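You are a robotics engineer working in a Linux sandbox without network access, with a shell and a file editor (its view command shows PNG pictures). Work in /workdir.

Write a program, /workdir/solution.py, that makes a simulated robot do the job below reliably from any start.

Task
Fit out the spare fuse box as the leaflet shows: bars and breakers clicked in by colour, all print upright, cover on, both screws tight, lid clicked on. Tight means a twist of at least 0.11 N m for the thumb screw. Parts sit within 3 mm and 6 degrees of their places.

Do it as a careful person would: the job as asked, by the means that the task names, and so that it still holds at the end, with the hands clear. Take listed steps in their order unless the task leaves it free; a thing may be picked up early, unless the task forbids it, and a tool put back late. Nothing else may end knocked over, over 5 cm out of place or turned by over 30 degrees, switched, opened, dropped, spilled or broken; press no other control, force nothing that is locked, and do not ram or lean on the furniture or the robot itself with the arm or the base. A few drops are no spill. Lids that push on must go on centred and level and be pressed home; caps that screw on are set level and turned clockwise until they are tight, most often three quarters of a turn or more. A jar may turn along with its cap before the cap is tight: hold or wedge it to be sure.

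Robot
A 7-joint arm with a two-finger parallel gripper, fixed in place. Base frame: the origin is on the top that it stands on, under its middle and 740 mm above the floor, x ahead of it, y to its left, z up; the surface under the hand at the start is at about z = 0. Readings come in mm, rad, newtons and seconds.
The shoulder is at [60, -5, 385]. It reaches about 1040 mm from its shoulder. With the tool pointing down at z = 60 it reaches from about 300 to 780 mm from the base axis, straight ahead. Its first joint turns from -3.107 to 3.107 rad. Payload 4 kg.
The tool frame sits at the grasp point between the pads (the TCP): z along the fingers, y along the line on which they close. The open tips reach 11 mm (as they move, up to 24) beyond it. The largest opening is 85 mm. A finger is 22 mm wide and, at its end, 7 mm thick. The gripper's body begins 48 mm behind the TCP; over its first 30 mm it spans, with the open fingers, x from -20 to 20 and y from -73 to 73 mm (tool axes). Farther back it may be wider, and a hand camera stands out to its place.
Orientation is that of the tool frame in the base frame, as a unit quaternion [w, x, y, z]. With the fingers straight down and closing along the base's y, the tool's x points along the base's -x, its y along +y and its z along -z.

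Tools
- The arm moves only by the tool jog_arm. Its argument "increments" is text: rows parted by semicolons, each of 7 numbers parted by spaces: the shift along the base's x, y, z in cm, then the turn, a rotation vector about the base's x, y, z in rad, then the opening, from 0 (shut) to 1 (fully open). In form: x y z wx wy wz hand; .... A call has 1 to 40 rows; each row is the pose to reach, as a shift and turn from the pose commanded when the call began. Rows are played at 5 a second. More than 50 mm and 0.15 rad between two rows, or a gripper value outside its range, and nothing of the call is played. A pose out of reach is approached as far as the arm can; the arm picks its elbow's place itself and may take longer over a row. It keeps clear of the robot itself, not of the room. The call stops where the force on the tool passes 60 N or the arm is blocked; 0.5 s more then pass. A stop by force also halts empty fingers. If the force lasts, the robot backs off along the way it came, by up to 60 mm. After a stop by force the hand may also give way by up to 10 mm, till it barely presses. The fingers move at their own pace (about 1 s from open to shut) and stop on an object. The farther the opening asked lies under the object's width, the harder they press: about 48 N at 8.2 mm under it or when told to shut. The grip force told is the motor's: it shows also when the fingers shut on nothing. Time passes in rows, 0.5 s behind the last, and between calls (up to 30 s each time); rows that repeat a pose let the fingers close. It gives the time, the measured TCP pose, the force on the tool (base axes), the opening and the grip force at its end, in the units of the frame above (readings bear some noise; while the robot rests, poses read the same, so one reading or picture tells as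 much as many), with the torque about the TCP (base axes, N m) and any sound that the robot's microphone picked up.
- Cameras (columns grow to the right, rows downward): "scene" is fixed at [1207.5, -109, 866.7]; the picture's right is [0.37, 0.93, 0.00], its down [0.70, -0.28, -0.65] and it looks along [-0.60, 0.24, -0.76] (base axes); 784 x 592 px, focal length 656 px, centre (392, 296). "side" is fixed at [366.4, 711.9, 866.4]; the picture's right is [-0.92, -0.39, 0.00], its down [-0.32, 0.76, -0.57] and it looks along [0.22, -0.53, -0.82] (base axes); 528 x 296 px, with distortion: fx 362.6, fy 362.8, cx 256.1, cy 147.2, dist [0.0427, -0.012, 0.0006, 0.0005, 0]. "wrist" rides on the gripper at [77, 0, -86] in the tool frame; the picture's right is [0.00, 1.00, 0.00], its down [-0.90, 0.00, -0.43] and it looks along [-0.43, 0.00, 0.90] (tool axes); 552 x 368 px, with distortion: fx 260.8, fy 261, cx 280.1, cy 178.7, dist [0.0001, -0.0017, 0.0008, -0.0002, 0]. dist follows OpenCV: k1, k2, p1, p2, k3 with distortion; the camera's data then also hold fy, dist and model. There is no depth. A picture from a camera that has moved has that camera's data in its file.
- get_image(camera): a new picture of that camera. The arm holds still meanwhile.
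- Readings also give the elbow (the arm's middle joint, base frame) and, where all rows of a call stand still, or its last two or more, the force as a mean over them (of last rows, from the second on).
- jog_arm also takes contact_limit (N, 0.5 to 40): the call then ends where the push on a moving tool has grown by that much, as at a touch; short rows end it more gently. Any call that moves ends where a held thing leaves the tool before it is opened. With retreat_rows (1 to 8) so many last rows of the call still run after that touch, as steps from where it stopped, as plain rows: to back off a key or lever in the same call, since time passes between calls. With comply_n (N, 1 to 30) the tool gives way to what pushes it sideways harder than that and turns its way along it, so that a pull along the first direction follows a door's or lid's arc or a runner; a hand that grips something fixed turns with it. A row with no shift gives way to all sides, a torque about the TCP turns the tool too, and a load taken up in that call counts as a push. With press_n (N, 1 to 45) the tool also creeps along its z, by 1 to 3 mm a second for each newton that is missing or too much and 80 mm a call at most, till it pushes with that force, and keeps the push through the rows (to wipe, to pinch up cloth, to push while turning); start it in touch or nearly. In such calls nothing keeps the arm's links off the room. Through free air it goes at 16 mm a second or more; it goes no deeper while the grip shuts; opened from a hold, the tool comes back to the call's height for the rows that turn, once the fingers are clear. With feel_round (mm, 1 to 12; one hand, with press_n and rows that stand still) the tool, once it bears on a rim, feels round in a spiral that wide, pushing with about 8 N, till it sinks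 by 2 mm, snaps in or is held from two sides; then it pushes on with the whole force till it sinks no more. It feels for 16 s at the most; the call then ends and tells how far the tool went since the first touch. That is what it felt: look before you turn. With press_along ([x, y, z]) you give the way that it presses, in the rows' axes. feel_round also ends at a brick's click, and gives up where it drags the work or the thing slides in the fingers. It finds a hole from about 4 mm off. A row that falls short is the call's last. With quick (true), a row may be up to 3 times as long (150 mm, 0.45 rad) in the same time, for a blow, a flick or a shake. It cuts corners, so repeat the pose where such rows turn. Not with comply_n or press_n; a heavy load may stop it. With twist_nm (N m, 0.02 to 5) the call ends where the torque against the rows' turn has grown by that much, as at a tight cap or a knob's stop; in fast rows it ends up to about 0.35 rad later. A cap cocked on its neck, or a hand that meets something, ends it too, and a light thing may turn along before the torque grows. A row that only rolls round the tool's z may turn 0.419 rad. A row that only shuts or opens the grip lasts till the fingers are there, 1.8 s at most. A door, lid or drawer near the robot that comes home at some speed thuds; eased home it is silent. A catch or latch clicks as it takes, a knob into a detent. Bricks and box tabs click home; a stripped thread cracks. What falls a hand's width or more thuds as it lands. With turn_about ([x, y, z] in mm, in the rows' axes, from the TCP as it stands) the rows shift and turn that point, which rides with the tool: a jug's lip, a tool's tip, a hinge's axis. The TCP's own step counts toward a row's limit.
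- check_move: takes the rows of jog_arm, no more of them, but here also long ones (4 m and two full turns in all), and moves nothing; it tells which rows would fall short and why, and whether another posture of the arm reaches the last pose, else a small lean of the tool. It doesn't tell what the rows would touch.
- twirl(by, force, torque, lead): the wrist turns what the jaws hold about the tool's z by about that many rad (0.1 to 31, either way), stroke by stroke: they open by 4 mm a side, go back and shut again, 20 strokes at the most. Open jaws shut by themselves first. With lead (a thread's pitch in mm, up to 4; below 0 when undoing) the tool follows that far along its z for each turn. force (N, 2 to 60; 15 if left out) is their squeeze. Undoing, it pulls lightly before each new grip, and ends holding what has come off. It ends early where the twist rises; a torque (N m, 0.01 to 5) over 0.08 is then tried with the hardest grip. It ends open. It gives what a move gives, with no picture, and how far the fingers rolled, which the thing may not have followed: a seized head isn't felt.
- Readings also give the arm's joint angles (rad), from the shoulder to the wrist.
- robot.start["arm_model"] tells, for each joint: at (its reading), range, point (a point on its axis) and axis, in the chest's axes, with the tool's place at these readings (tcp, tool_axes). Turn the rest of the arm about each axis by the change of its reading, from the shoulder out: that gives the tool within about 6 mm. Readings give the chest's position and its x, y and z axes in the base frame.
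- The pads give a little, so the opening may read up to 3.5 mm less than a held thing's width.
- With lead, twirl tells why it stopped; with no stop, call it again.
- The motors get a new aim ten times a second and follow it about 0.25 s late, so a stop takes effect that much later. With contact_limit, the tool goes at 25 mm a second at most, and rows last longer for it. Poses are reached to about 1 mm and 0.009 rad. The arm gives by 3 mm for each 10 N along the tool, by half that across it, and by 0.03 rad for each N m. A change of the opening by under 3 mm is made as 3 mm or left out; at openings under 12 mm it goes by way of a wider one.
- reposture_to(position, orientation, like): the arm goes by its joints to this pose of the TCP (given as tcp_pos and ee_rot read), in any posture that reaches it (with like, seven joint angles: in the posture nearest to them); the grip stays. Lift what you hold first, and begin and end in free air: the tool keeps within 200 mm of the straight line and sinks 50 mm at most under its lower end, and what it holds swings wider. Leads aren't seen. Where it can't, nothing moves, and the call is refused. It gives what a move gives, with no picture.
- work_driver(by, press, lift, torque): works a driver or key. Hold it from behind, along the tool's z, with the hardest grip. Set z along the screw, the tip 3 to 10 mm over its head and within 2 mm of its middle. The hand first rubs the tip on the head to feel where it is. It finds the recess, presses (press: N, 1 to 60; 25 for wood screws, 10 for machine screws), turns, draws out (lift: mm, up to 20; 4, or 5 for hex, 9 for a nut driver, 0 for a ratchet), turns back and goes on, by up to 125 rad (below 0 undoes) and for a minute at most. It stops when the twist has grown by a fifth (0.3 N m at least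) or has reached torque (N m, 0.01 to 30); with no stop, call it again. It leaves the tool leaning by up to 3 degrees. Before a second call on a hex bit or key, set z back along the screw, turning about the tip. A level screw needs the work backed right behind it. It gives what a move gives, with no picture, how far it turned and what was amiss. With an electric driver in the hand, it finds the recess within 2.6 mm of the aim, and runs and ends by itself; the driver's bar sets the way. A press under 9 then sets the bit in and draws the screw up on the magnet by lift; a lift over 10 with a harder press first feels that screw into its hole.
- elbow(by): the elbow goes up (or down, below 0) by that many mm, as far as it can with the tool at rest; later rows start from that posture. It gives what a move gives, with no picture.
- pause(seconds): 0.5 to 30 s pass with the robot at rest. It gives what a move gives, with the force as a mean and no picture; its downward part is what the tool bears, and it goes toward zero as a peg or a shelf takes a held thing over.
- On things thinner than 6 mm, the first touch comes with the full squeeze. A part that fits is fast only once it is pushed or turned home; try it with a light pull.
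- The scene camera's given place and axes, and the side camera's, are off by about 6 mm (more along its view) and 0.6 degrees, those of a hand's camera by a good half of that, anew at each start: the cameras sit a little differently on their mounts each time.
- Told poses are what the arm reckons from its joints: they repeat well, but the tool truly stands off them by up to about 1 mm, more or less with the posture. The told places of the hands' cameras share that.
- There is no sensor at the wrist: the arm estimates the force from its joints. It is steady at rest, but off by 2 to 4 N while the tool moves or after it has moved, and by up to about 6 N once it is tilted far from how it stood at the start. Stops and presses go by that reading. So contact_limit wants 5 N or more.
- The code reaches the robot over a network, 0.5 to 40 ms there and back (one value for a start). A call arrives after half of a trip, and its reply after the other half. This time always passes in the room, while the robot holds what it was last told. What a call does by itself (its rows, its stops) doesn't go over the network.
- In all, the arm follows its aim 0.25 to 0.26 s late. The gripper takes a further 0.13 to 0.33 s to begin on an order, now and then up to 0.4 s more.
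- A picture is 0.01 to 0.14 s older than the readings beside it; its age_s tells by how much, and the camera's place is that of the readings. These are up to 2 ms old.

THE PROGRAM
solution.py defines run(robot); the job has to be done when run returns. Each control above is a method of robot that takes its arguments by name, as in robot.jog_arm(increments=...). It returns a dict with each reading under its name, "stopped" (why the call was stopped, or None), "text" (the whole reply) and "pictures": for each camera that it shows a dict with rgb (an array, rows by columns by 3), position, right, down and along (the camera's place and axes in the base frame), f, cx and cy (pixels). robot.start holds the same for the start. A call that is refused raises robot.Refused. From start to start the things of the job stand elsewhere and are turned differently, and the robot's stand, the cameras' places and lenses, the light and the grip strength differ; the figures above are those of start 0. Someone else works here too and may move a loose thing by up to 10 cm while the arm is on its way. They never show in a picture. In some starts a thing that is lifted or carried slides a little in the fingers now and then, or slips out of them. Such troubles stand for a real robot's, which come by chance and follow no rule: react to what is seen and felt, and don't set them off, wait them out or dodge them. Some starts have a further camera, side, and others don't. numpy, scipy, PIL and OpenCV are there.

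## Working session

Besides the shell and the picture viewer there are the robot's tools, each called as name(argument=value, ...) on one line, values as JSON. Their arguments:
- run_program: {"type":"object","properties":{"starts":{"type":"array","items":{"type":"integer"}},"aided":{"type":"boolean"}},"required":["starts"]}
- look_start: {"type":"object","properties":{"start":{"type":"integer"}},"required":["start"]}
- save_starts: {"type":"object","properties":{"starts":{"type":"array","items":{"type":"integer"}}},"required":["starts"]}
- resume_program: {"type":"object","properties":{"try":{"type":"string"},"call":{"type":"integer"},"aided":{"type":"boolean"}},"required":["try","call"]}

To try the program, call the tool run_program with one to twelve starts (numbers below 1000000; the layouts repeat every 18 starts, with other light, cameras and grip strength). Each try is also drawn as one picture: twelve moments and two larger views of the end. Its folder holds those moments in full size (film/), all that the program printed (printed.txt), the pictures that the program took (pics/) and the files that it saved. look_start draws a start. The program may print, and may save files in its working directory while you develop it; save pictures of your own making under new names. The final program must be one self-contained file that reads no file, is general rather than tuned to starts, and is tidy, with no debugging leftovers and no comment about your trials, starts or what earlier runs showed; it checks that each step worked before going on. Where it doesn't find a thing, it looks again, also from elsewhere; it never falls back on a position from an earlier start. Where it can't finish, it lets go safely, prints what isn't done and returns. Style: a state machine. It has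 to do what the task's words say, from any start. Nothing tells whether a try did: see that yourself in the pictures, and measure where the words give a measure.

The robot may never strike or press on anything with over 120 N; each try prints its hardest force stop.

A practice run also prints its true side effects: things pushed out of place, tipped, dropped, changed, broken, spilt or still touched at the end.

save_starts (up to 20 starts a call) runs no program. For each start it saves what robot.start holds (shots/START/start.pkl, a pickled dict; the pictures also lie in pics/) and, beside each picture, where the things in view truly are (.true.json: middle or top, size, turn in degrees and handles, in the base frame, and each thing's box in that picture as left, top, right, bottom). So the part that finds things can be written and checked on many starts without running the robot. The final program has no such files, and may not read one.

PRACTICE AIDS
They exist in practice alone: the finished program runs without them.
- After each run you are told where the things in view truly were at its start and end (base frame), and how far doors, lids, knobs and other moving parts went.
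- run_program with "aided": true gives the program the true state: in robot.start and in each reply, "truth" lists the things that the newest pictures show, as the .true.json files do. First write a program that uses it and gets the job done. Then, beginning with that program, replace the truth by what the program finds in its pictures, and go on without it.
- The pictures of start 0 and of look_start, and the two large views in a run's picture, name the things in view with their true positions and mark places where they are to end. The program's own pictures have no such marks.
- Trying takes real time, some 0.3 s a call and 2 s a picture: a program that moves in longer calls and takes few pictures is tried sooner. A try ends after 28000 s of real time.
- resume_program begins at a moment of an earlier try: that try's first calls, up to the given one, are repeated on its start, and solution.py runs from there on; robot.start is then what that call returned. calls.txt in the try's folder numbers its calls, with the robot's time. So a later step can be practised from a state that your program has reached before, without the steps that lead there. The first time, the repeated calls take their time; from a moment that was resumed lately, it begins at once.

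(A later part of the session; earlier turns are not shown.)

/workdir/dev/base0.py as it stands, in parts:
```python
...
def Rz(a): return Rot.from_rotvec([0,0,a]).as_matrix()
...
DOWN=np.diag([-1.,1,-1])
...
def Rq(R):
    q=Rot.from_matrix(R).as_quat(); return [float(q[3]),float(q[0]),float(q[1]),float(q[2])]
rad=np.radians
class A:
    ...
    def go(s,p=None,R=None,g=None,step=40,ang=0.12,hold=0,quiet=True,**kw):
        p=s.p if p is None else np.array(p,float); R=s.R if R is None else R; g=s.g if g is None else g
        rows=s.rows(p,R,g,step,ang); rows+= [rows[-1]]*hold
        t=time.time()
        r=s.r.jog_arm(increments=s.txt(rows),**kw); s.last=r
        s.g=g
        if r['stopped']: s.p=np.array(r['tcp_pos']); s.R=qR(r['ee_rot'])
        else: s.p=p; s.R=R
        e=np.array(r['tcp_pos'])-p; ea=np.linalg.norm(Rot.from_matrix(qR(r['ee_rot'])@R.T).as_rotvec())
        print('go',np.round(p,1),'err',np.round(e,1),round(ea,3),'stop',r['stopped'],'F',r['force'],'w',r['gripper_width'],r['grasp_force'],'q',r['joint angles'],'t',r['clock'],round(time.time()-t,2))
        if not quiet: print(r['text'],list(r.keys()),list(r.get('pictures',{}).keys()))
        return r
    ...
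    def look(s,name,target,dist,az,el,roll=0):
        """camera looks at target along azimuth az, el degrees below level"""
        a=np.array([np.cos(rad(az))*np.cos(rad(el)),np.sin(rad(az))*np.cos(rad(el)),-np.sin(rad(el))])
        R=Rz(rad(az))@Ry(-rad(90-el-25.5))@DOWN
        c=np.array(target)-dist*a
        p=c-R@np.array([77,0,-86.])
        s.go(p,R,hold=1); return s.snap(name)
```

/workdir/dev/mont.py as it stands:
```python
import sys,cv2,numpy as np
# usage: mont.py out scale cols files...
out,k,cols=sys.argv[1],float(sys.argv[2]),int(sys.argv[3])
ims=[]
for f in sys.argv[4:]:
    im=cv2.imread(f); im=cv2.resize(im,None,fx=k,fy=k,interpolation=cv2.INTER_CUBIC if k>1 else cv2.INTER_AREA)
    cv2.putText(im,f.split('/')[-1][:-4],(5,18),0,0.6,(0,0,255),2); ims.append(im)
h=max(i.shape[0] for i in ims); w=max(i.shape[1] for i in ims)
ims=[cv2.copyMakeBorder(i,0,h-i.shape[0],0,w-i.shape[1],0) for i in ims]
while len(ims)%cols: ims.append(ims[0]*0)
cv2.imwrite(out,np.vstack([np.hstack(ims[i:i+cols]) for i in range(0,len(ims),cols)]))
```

View /workdir/v/a.png

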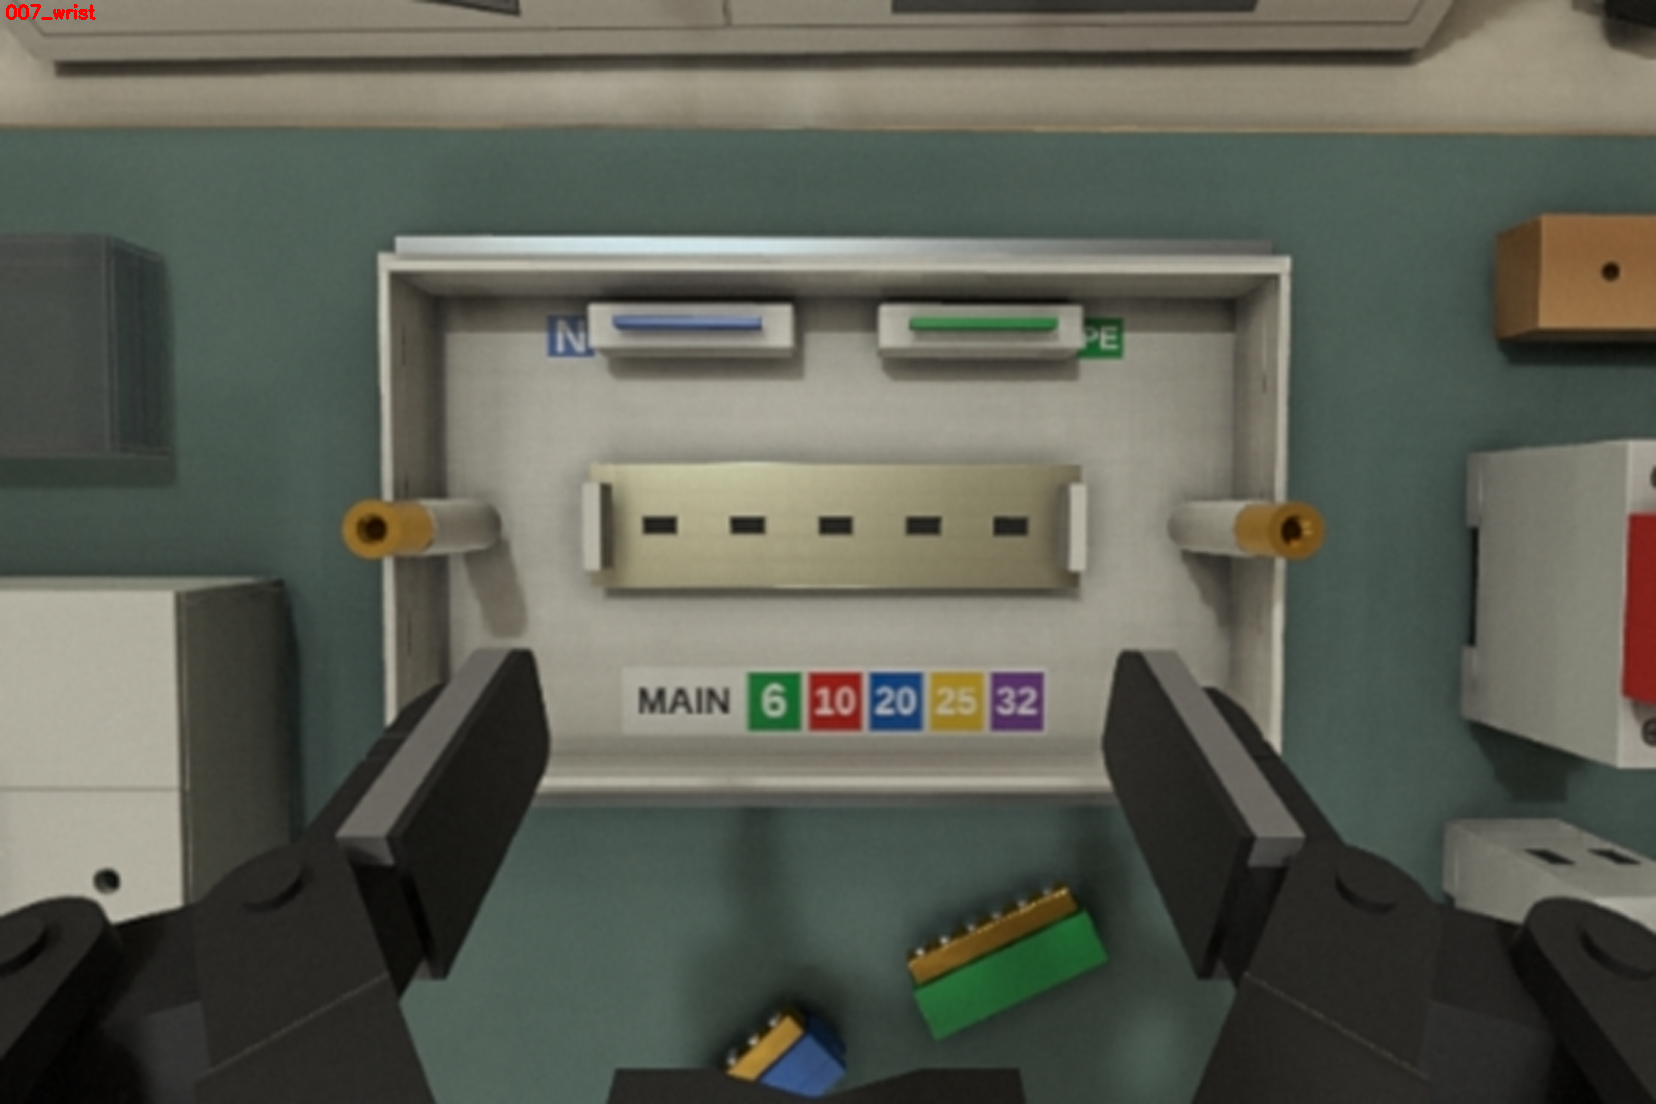

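```bash
cd /workdir; cat >> dev/base0.py <<'E'
class Kin:
    def __init__(s,start):
        m=start['arm_model']; s.at=np.array(m['at']); s.lim=np.array(m['range']); c=np.array(start['chest position'])
        s.pt=np.array(m['point'])+c; s.ax=np.array(m['axis']); s.ax/=np.linalg.norm(s.ax,axis=1)[:,None]
        s.tcp=np.array(m['tcp'])+c; s.R0=np.array(m['tool_axes']).T
    def fk(s,q):
        R=np.eye(3); t=np.zeros(3); P=[];Ax=[]
        Rs=Rot.from_rotvec(s.ax*(q-s.at)[:,None]).as_matrix()
        for i in range(7):
            P.append(R@s.pt[i]+t); Ax.append(R@s.ax[i])
            t=t+R@(s.pt[i]-Rs[i]@s.pt[i]); R=R@Rs[i]
        return R@s.tcp+t,R@s.R0,np.array(P),np.array(Ax)
    def ik(s,p,R,q0,it=60):
        q=np.array(q0,float)
        for k in range(it):
            pp,RR,P,Ax=s.fk(q)
            e=np.r_[(p-pp)/300,Rot.from_matrix(R@RR.T).as_rotvec()]
            J=np.vstack([np.cross(Ax,pp-P).T/300,Ax.T])
            Ji=J.T@np.linalg.inv(J@J.T+1e-3*np.eye(6))
            z=np.zeros(7); z[2]=-0.3*q[2]
            dq=Ji@e+((np.eye(7)-Ji@J)@z if k<it-15 else 0)
            dq*=min(1,0.4/np.abs(dq).max())
            q=q+dq; q[6]=(q[6]+np.pi)%(2*np.pi)-np.pi
            q[:6]=np.clip(q[:6],s.lim[:6,0]+.03,s.lim[:6,1]-.03)
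        return q,np.linalg.norm(e)
def repo(a,p,R):
    K=Kin(a.r.start); az=np.arctan2(p[1],p[0]-60)
    q,e=K.ik(np.array(p,float),R,[az,0.6,0,1.4,0,1.1,0])
    t=time.time()
    r=a.r.reposture_to(position=[float(v) for v in p],orientation=Rq(R),like=[float(v) for v in q])
    print('repo',np.round(q,2),round(e,4),'->',r['joint angles'],r['tcp_pos'],r['stopped'],r['clock'],round(time.time()-t,2))
    a.p=np.array(p,float); a.R=R; a.last=r
    return r
E
cat > dev/e2.py <<'E'
def run(robot):
    a=A(robot)
    a.go(a.p+[0,0,100]); a.go([620,100,380])
    r=repo(a,[620,100,330],Rz(rad(-134))@DOWN); print(r['text'])
    L=np.array([470,-171,133.])
    u=np.array([np.cos(rad(136)),np.sin(rad(136)),0])
    a.look('leaf0',L+[20,20,0],330,-134,35)
    for i,(du,dz) in enumerate([(-110,60),(0,60),(110,60),(110,-50),(0,-50),(-110,-50)]):
        c=L+u*du+[0,0,dz]+np.array([0.72,0.69,0])*(20-0.5*dz)
        a.look('leaf%d'%(i+1),c,170,-134,35 if dz>0 else 48)
    a.go(a.p+[50,50,100])
    a.look('box1',[615,21,20],200,-135,60)
    a.look('box2',[615,21,20],200,-135,88)
    a.look('box3',[615,21,20],220,-45,55)
    a.look('box4',[615,21,20],220,-90,55)
    a.look('bar1',[671,148,16],150,-109,60)
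    a.look('bar2',[671,148,16],150,-60,60)
    a.look('bar3',[754,125,16],150,-50,60)
    a.go(a.p+[0,0,100])
    a.look('main1',[562,258,60],170,-45,50)
    a.look('main2',[562,258,60],170,-90,50)
    a.look('main3',[562,258,60],170,-135,50)
    a.look('main4',[562,258,60],170,-135,89)
    a.look('br1',[458,362,60],170,-135,89)
    a.look('br2',[458,362,60],170,-135,45)
    a.look('br3',[458,362,60],170,-90,45)
    a.look('br4',[458,362,50],170,-45,40)
    a.go(a.p+[0,0,100])
    a.look('sc1',[379,156,27],200,-135,80)
    a.look('sc2',[331,75,10],160,-135,70)
    a.look('sc3',[331,75,10],160,-70,70)
    a.go(a.p+[50,50,150])
    a.go([650,0,300])
    a.look('lid1',[771,-205,20],200,-45,60)
    a.look('cov1',[884,-120,50],230,-45,55)
E
cat dev/base0.py dev/e2.py > solution.py
```

```text
(no output)
```

run_program(starts=[5])

```text
start 5: the program ran to its end; ended at 78 s after 62 calls; force stops 0; side effects: none; picture: runs/004_start5/film.png
truly, at the start (base frame, mm): spare fuse box middle [615.0, 21.0, 39.0], turned 135.0 degrees; fuse box cover middle [884.0, -120.0, 36.0], turned 135.0 degrees; blue neutral bar middle [754.0, 125.0, 16.0], turned -1.0 degrees; green earth bar middle [671.0, 148.0, 16.0], turned -19.0 degrees; wide main switch module middle [562.0, 258.0, 48.0], turned 135.0 degrees; six amp breaker middle [391.0, 271.0, 48.0], turned 135.0 degrees; ten amp breaker middle [486.0, 175.0, 48.0], turned 135.0 degrees; twenty amp breaker middle [506.0, 315.0, 48.0], turned 135.0 degrees; twenty-five amp breaker middle [439.0, 223.0, 48.0], turned 135.0 degrees; thirty-two amp breaker middle [458.0, 362.0, 48.0], turned 135.0 degrees; thumb screw middle [331.0, 75.0, 10.0], turned 31.0 degrees; thumb screw middle [379.0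, 156.0, 27.0], turned 135.0 degrees; smoked lid middle [771.0, -205.0, 20.0], turned 135.0 degrees; fuse box leaflet middle [470.0, -171.0, 133.0], turned 136.0 degrees; fuse box board middle [640.0, 46.0, 13.0], turned 135.0 degrees
truly, at the end (base frame, mm): spare fuse box middle [615.0, 21.0, 39.0], turned 135.0 degrees; fuse box cover middle [884.0, -120.0, 36.0], turned 135.0 degrees; blue neutral bar middle [754.0, 125.0, 16.0], turned -1.0 degrees; green earth bar middle [671.0, 148.0, 16.0], turned -19.0 degrees; wide main switch module middle [562.0, 258.0, 48.0], turned 135.0 degrees; six amp breaker middle [391.0, 271.0, 48.0], turned 135.0 degrees; ten amp breaker middle [486.0, 175.0, 48.0], turned 135.0 degrees; twenty amp breaker middle [506.0, 315.0, 48.0], turned 135.0 degrees; twenty-five amp breaker middle [439.0, 223.0, 48.0], turned 135.0 degrees; thirty-two amp breaker middle [458.0, 362.0, 48.0], turned 135.0 degrees; thumb screw middle [331.0, 75.0, 10.0], turned 31.0 degrees; thumb screw middle [379.0, 156.0, 27.0], turned 135.0 degrees; smoked lid middle [771.0, -205.0, 20.0], turned 135.0 degrees; fuse box board middle [640.0, 46.0, 13.0], turned 135.0 degrees; fuse box leaflet middle [470.0, -171.0, 133.0], turned 136.0 degrees; yellow t-shirt middle [701.0, -546.0, 22.0], its own corners (two of the hem, then the upper outer ends) [[649.0, -526.0, 3.0], [708.0, -544.0, 2.0], [681.0, -612.0, 1.0], [752.0, -433.0, 2.0]], the middle of its top edge [758.0, -553.0, 2.0], 22% lying open
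9, 1.347, 1.925] t 43.8 0.81
go [552.7 267.3 126.2] err [-0.1 -0.   0.6] 0.005 stop None F [-1.0, -0.6, 2.4] w 85.3 0.0 q [0.48, 0.904, -0.262, 1.485, 0.628, 0.833, 1.272] t 46.0 1.44
go [562.  271.2 126.2] err [-0.3  0.3 -0.2] 0.002 stop None F [1.5, 1.8, 2.3] w 85.3 0.0 q [0.541, 1.016, -0.136, 1.183, 0.358, 1.124, 0.766] t 48.1 1.3
go [571.3 267.3 126.2] err [-0.1 -0.   0.3] 0.006 stop None F [0.3, -0.1, 1.8] w 85.3 0.0 q [0.503, 1.101, -0.033, 0.965, 0.099, 1.321, 0.223] t 50.3 1.29
go [539.8 235.8 119.8] err [-0.3 -0.5 -0.1] 0.002 stop None F [-1.3, 0.1, 0.5] w 85.3 0.0 q [0.171, 0.785, -0.264, 1.965, 0.07, 0.023, 0.393] t 52.4 1.25
go [435.8 339.8 119.8] err [-0.7 -0.3 -0.2] 0.004 stop None F [1.4, 0.5, -0.5] w 85.3 0.1 q [0.668, 0.728, -0.066, 2.091, -0.138, -0.101, 0.218] t 54.1 1.0
go [471.4 375.4 124.8] err [-0.7 -0.1 -0. ] 0.003 stop None F [1.2, 0.9, 2.0] w 85.3 0.1 q [0.794, 1.131, 0.127, 0.927, -0.093, 1.426, 0.093] t 56.4 1.34
go [458.  380.9 124.8] err [-0.5  0.7  0.3] 0.004 stop None F [0.5, 0.7, 0.9] w 85.3 0.0 q [0.899, 1.051, 0.038, 1.115, 0.192, 1.241, 0.609] t 58.6 1.32
go [440.7 379.3 112.9] err [-0.1  0.2  0.3] 0.005 stop None F [0.5, 0.3, 0.5] w 85.3 0.1 q [1.026, 0.949, 0.016, 1.463, 0.525, 0.901, 0.976] t 60.7 1.34
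go [440.7 379.3 212.9] err [-0.2 -0.3  0.3] 0.004 stop None F [0.9, 1.2, 1.5] w 85.3 0.0 q [1.0, 0.787, -0.028, 1.419, 0.492, 1.091, 1.07] t 61.9 0.73
go [367.3 144.3 120.5] err [-0.1  0.3 -0.2] 0.003 stop None F [-0.5, -1.1, 1.5] w 85.3 0.1 q [0.173, 0.616, -0.208, 2.456, -0.009, -0.166, 0.464] t 65.6 2.36
go [321.3  65.3  67.4] err [-1.1 -0.1  0. ] 0.003 stop None F [0.9, 0.0, 0.2] w 85.3 0.0 q [0.133, 0.778, -0.059, 2.532, 0.063, -0.251, 0.553] t 67.1 1.1
go [335.7  62.1  67.4] err [-0.3 -0.2  0.2] 0.004 stop None F [-0.7, 0.4, 1.5] w 85.3 0.1 q [-0.01, 0.771, -0.164, 2.381, 0.691, 0.03, 1.122] t 69.8 2.01
go [385.7 112.1 217.4] err [-0.7  0.7  0.8] 0.004 stop None F [2.2, 0.6, 4.1] w 85.3 0.1 q [-0.271, 0.476, -0.686, 2.093, 0.312, 0.693, 1.319] t 71.4 1.1
go [650.   0. 300.] err [ 0.  -0.  -0.5] 0.01 stop None F [-1.1, -0.5, 0.5] w 85.3 0.1 q [-0.305, 0.864, -0.618, 1.009, 0.361, 1.41, 1.723] t 73.5 1.47
go [ 759.3 -193.3  113.5] err [ 0.2  0.  -0.2] 0.003 stop None F [-0.3, 1.8, 2.5] w 85.3 0.1 q [-0.374, 1.325, -0.548, 0.553, 0.602, 1.285, 2.428] t 76.0 2.01
go [854.5 -90.5 166.3] err [-39.8 -41.  -21.2] 0.031 stop None F [-0.8, 0.5, 1.5] w 85.3 0.0 q [-0.15, 1.47, -0.496, 0.047, 0.574, 1.52, 2.485] t 77.7 1.25
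```

```bash
cd /workdir; cat > dev/pk.py <<'E'
import sys,cv2,numpy as np,pickle
# usage: pk.py out scale cols run names...   (wrist pictures, turned by 180 so the far side is up)
out,k,cols,run=sys.argv[1],float(sys.argv[2]),int(sys.argv[3]),sys.argv[4]
ims=[]
for f in sys.argv[5:]:
    crop=None
    if ':' in f: f,c=f.split(':'); crop=list(map(int,c.split(',')))
    im=list(pickle.load(open(f'{run}/{f}.pkl','rb'))['pictures'].values())[0]['rgb'][::-1,::-1,::-1]
    if crop: im=im[crop[1]:crop[3],crop[0]:crop[2]]
    im=cv2.resize(im,None,fx=k,fy=k,interpolation=cv2.INTER_CUBIC if k>1 else cv2.INTER_AREA)
    cv2.putText(im,f,(5,18),0,0.6,(0,0,255),2); ims.append(im)
h=max(i.shape[0] for i in ims); w=max(i.shape[1] for i in ims)
ims=[cv2.copyMakeBorder(i,0,h-i.shape[0],0,w-i.shape[1],0) for i in ims]
while len(ims)%cols: ims.append(ims[0]*0)
cv2.imwrite(out,np.vstack([np.hstack(ims[i:i+cols]) for i in range(0,len(ims),cols)]))
E
head -22 runs/004_start5/printed.txt | cut -c1-250; python3 dev/mont.py v/a.png 1.7 2 $(ls runs/004_start5/pics/*wrist.png | sed -n '3p;5p;6p;8p')
```

```text
go [ 518.7 -160.5  389.8] err [-0.3 -0.2  0.5] 0.003 stop None F [-0.7, 1.6, 2.8] w 85.3 0.1 q [0.117, 0.499, 0.756, 1.363, -0.339, 1.41, -2.51] t 1.3 0.79
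go [620. 100. 380.] err [ 0.1  1.  -0.5] 0.007 stop None F [-0.9, 0.4, 1.2] w 85.3 0.0 q [0.489, 0.707, 0.693, 1.025, -0.424, 1.541, -3.053] t 3.2 1.17
repo [ 0.17  0.68 -0.    1.13  0.    1.33  0.63] 0.0 -> [0.171, 0.679, -0.005, 1.127, 0.003, 1.34, 0.625] [619.6, 99.8, 330.1] None 14.5 7.31
clock: 14.5
tcp_pos: [619.6, 99.8, 330.1]
ee_rot: [-0.001, 0.921, 0.39, -0.002]
force: [-1.2, -0.2, 2.0]
torque: [0.13, 0.03, -0.16]
gripper_width: 85.3
grasp_force: 0.0
joint angles: [0.171, 0.679, -0.005, 1.127, 0.003, 1.34, 0.625]
elbow: [321.0, 39.9, 713.0]
chest position: [-0.1, 0.1, 384.8]
chest axes: [[1.0, 0.0, 0.0], [0.0, 1.0, 0.0], [0.0, 0.0, 1.0]]
go [601.8 -35.2 285.3] err [-0.4  0.   0.4] 0.004 stop None F [-0.4, 1.3, 3.7] w 85.3 0.1 q [0.157, 0.963, 0.127, 0.833, 0.236, 1.738, 0.733] t 16.2 1.67
go [ 562.7 -232.8  253.6] err [-0.7 -0.1 -0.2] 0.003 stop None F [0.1, 0.3, 1.0] w 85.3 0.1 q [-0.134, 0.906, 0.154, 1.065, 0.321, 1.454, 0.967] t 18.3 1.46
go [ 483.6 -156.4  253.6] err [-0.1 -0.  -0.6] 0.002 stop None F [0.6, 1.6, 2.4] w 85.3 0.2 q [0.009, 0.712, 0.168, 1.478, 0.312, 1.29, 0.803] t 19.7 0.9
go [404.4 -80.  253.6] err [-0.5 -0.1 -0.4] 0.002 stop None F [-0.8, 2.4, 1.4] w 85.3 0.1 q [0.157, 0.562, 0.138, 1.778, 0.3, 1.201, 0.613] t 21.0 0.96
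go [434.  -52.4 148.7] err [ 0.3 -0.1 -0.3] 0.004 stop None F [-0.7, 1.0, 1.0] w 85.3 0.0 q [0.073, 0.688, 0.075, 1.887, 0.223, 0.789, 0.616] t 22.4 0.88
go [ 513.2 -128.8  148.7] err [ 0.6 -0.6  0.1] 0.002 stop None F [0.7, 1.9, 1.2] w 85.3 0.0 q [-0.089, 0.81, 0.068, 1.58, 0.227, 0.941, 0.791] t 23.7 0.96
go [ 592.3 -205.2  148.7] err [-0.1  0.  -0.2] 0.002 stop None F [-0.6, -1.0, 1.5] w 85.3 0.1 q [-0.208, 0.979, 0.061, 1.182, 0.22, 1.141, 0.939] t 25.2 1.02
go [ 642.3 -155.2  248.7] err [-0.2 -1.2  0.6] 0.002 stop None F [-0.1, -0.8, 2.2] w 85.3 0.1 q [-0.127, 0.965, 0.049, 0.857, 0.195, 1.491, 0.929] t 27.3 1.52
```

View /workdir/v/a.png

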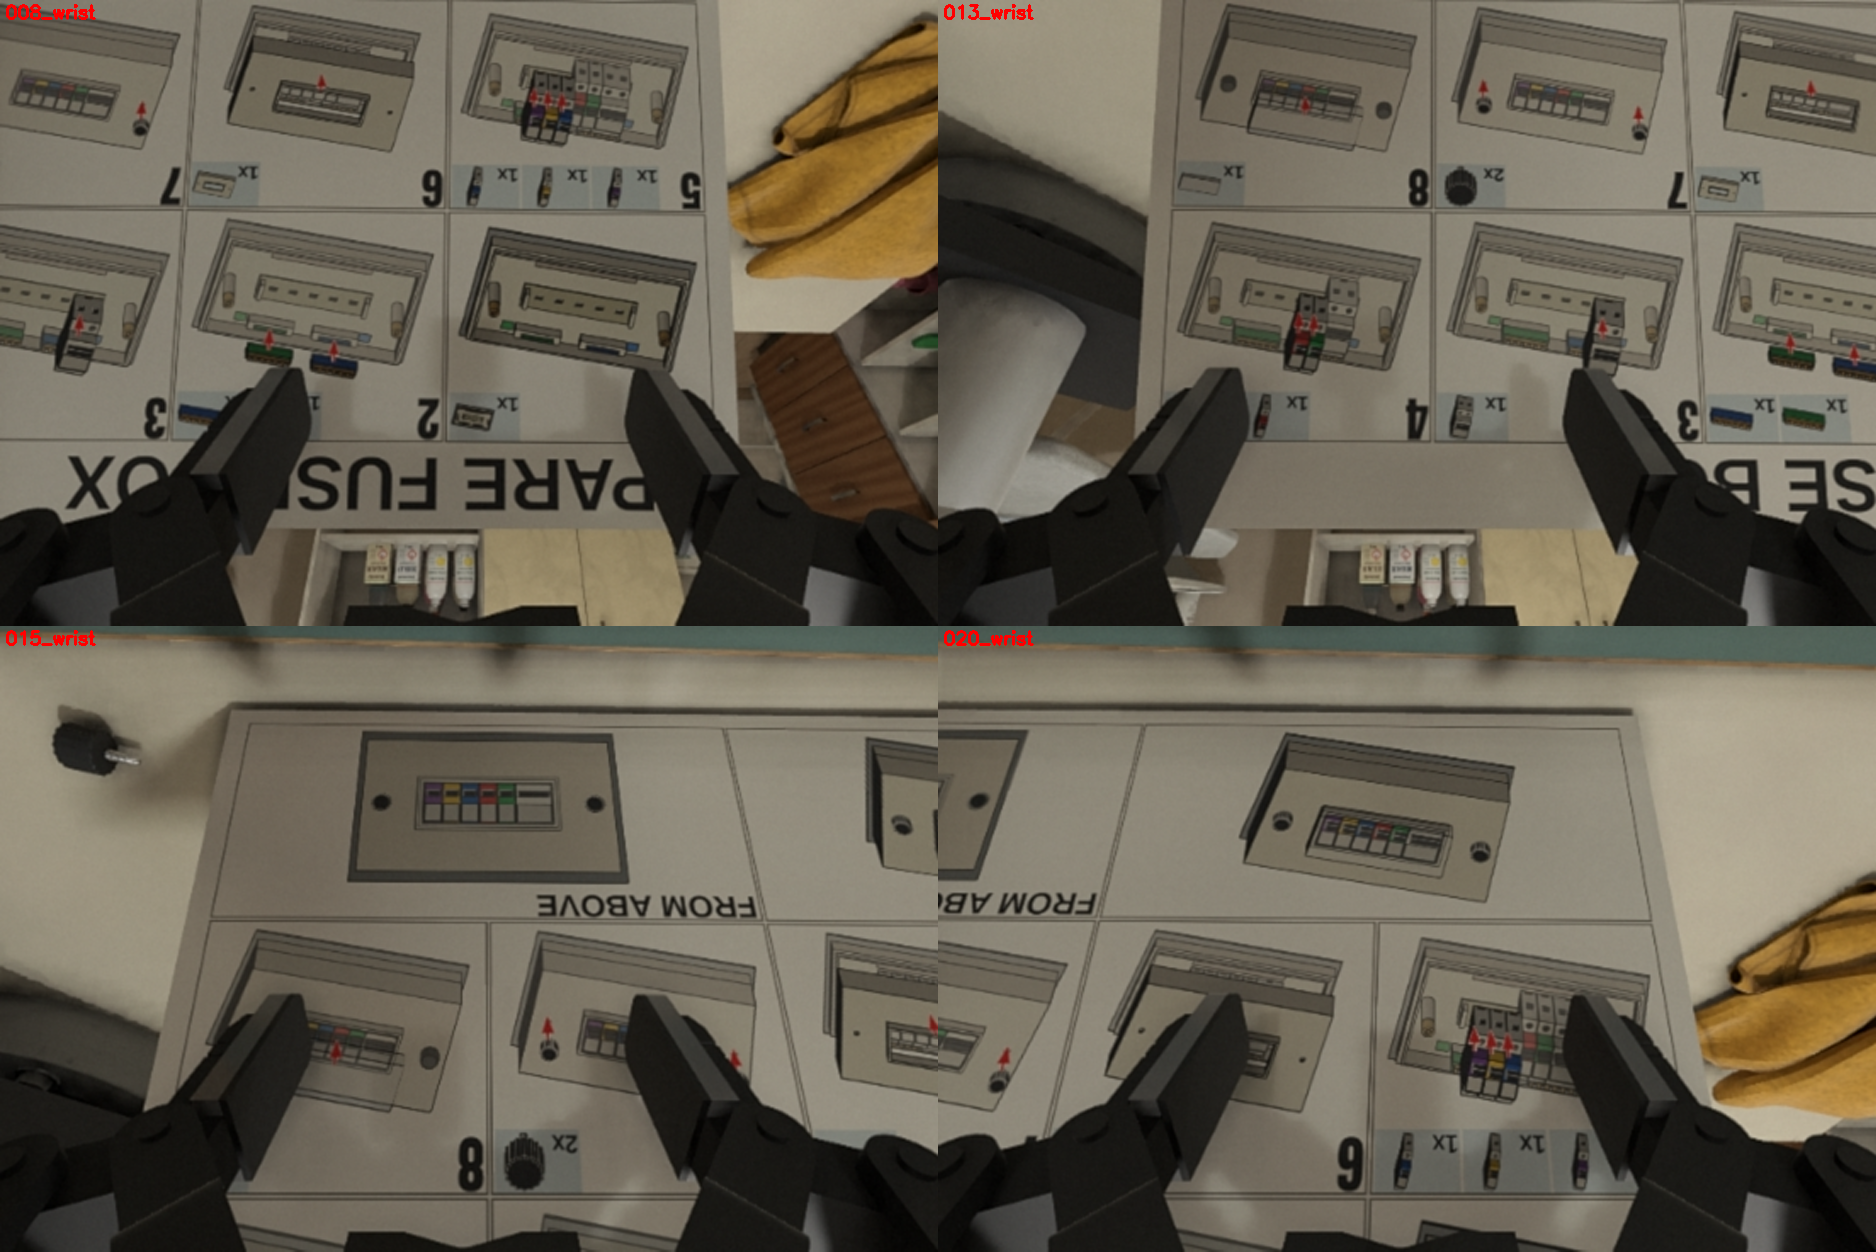

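```bash
cd /workdir; R=runs/004_start5; python3 dev/pk.py v/a.png 1.8 2 $R box1 box3 bar1 bar2; python3 dev/pk.py v/b.png 2.6 3 $R main1:150,80,400,310 main2:150,80,400,310 main4:150,80,400,310 br1:150,80,400,310 br3:150,80,400,310 br4:150,80,400,310
```

```text
(no output)
```

View /workdir/v/a.png

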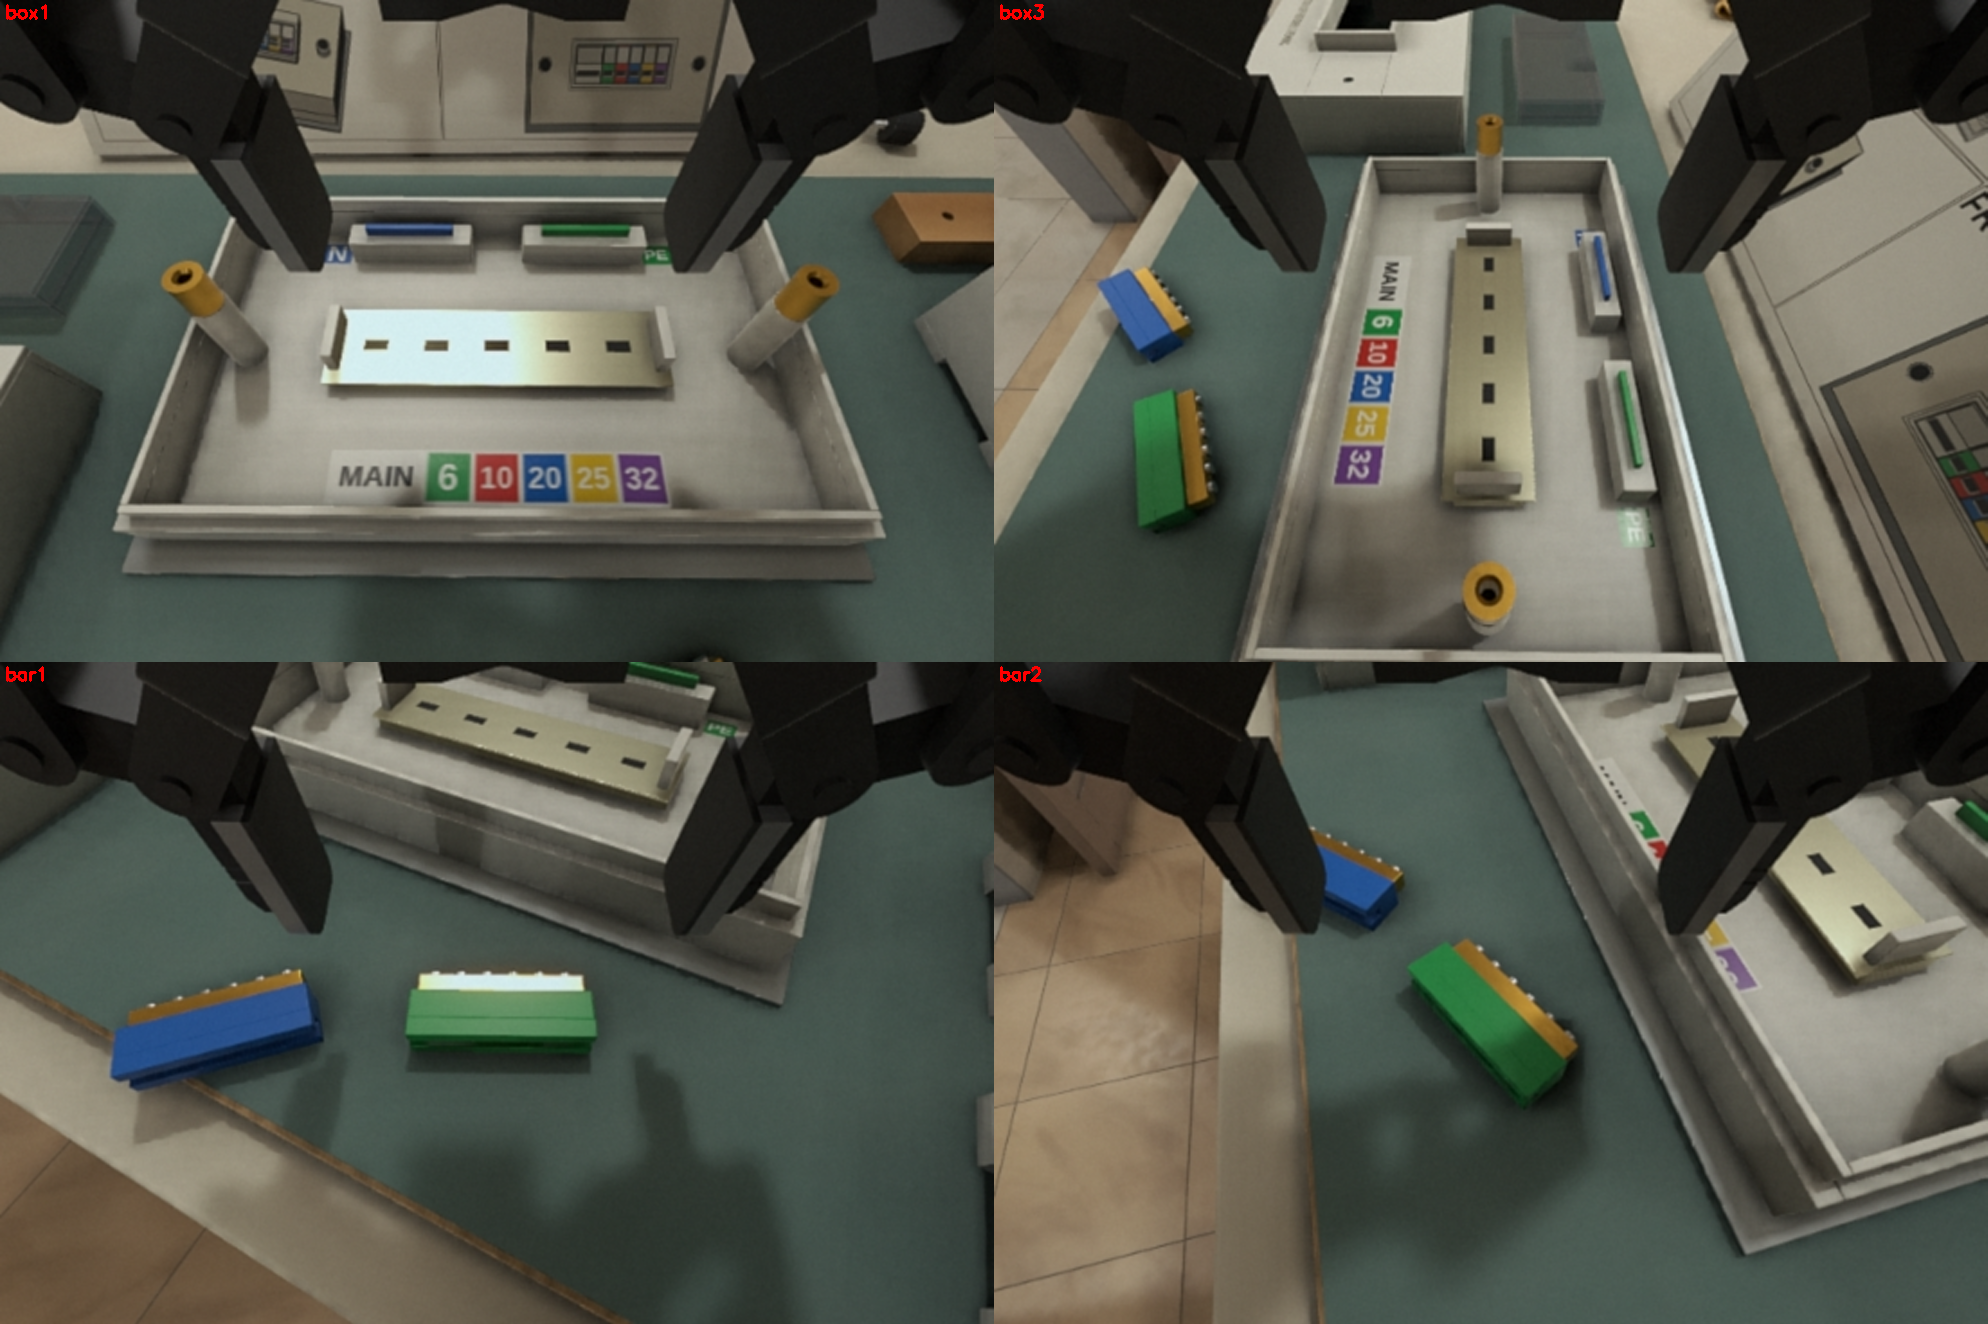

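View /workdir/v/b.png

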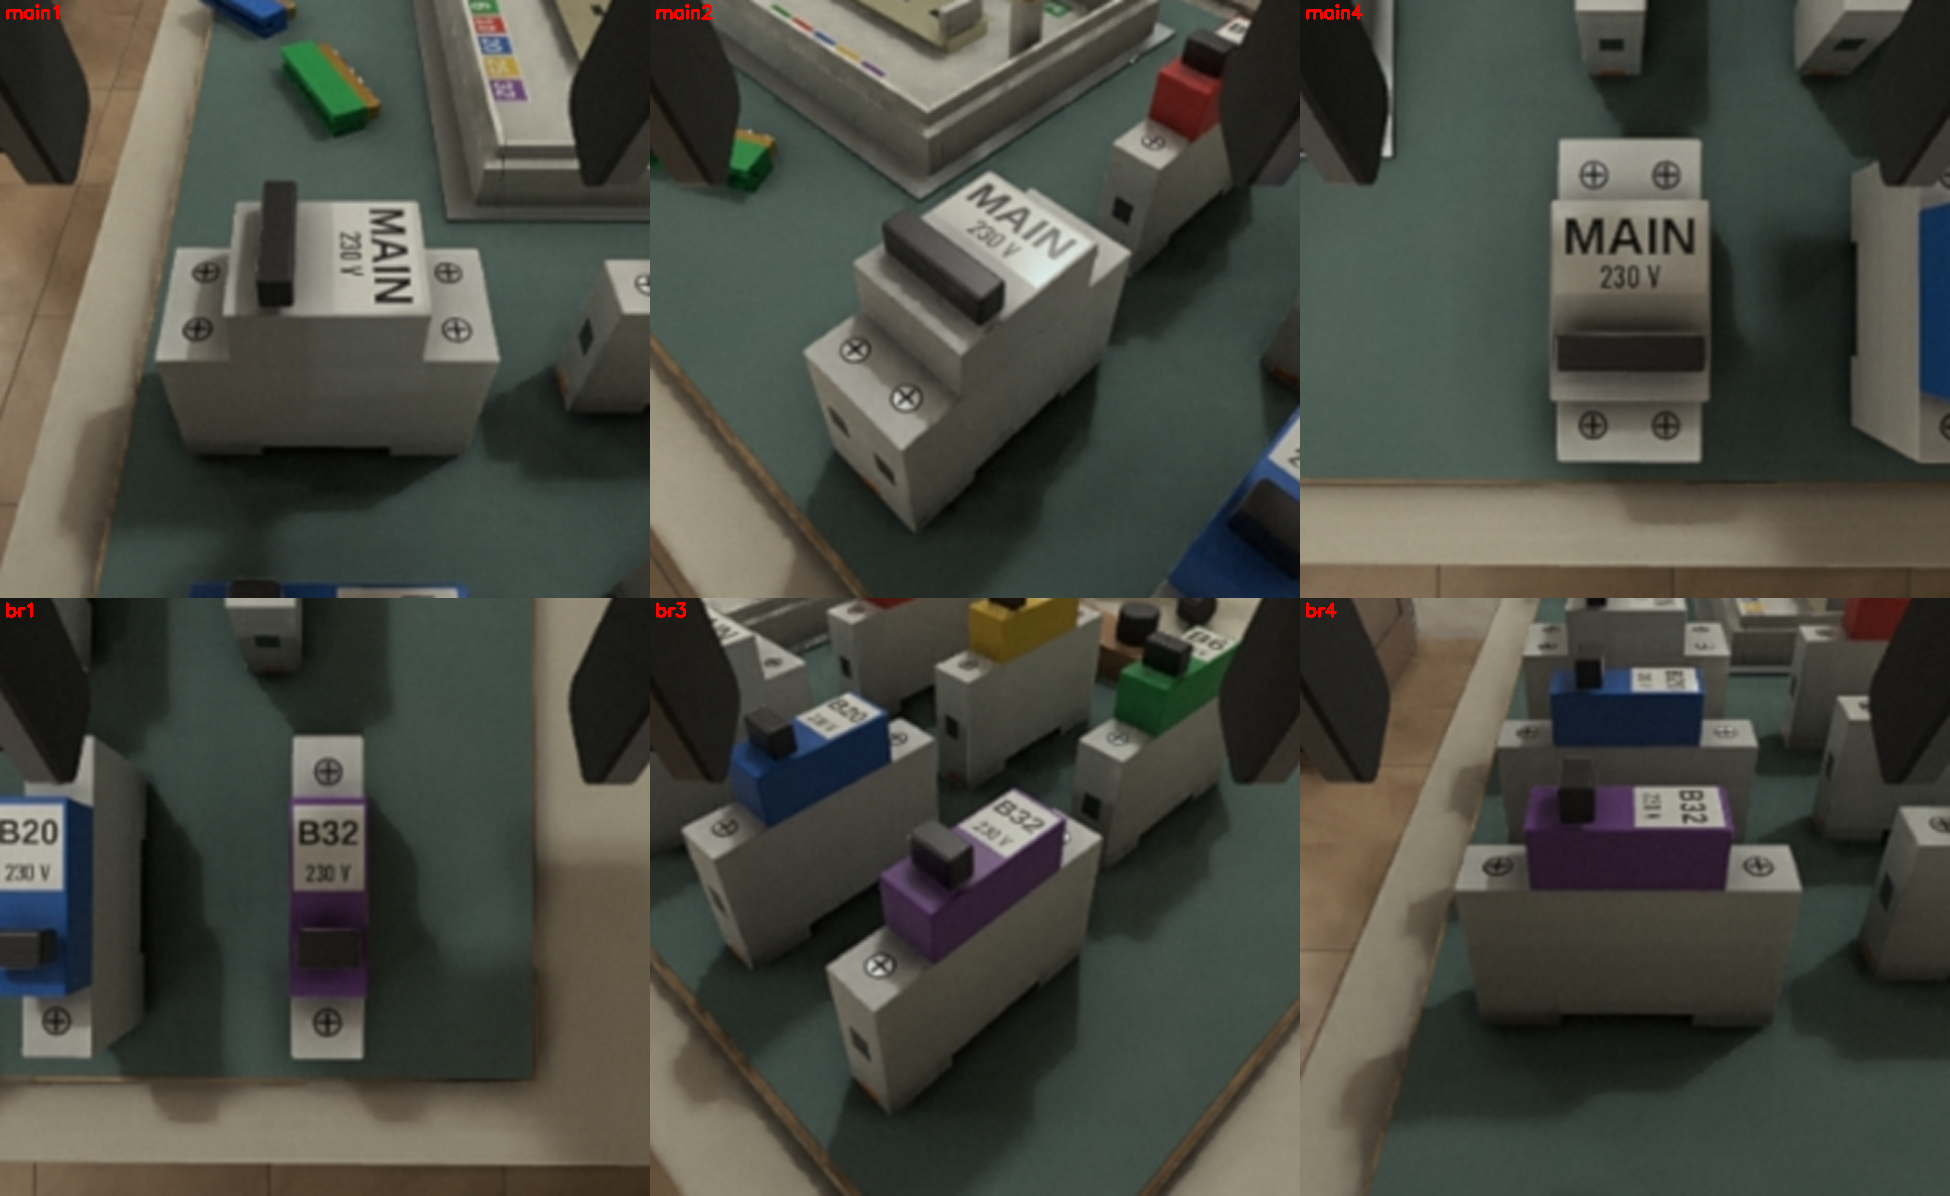

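```bash
cd /workdir; R=runs/004_start5; python3 dev/pk.py v/a.png 2.4 3 $R sc1:150,80,400,310 sc2:150,80,400,310 sc3:150,80,400,310 lid1:150,60,400,330 cov1:130,0,400,330 bar3:150,80,400,310
```

```text
(no output)
```

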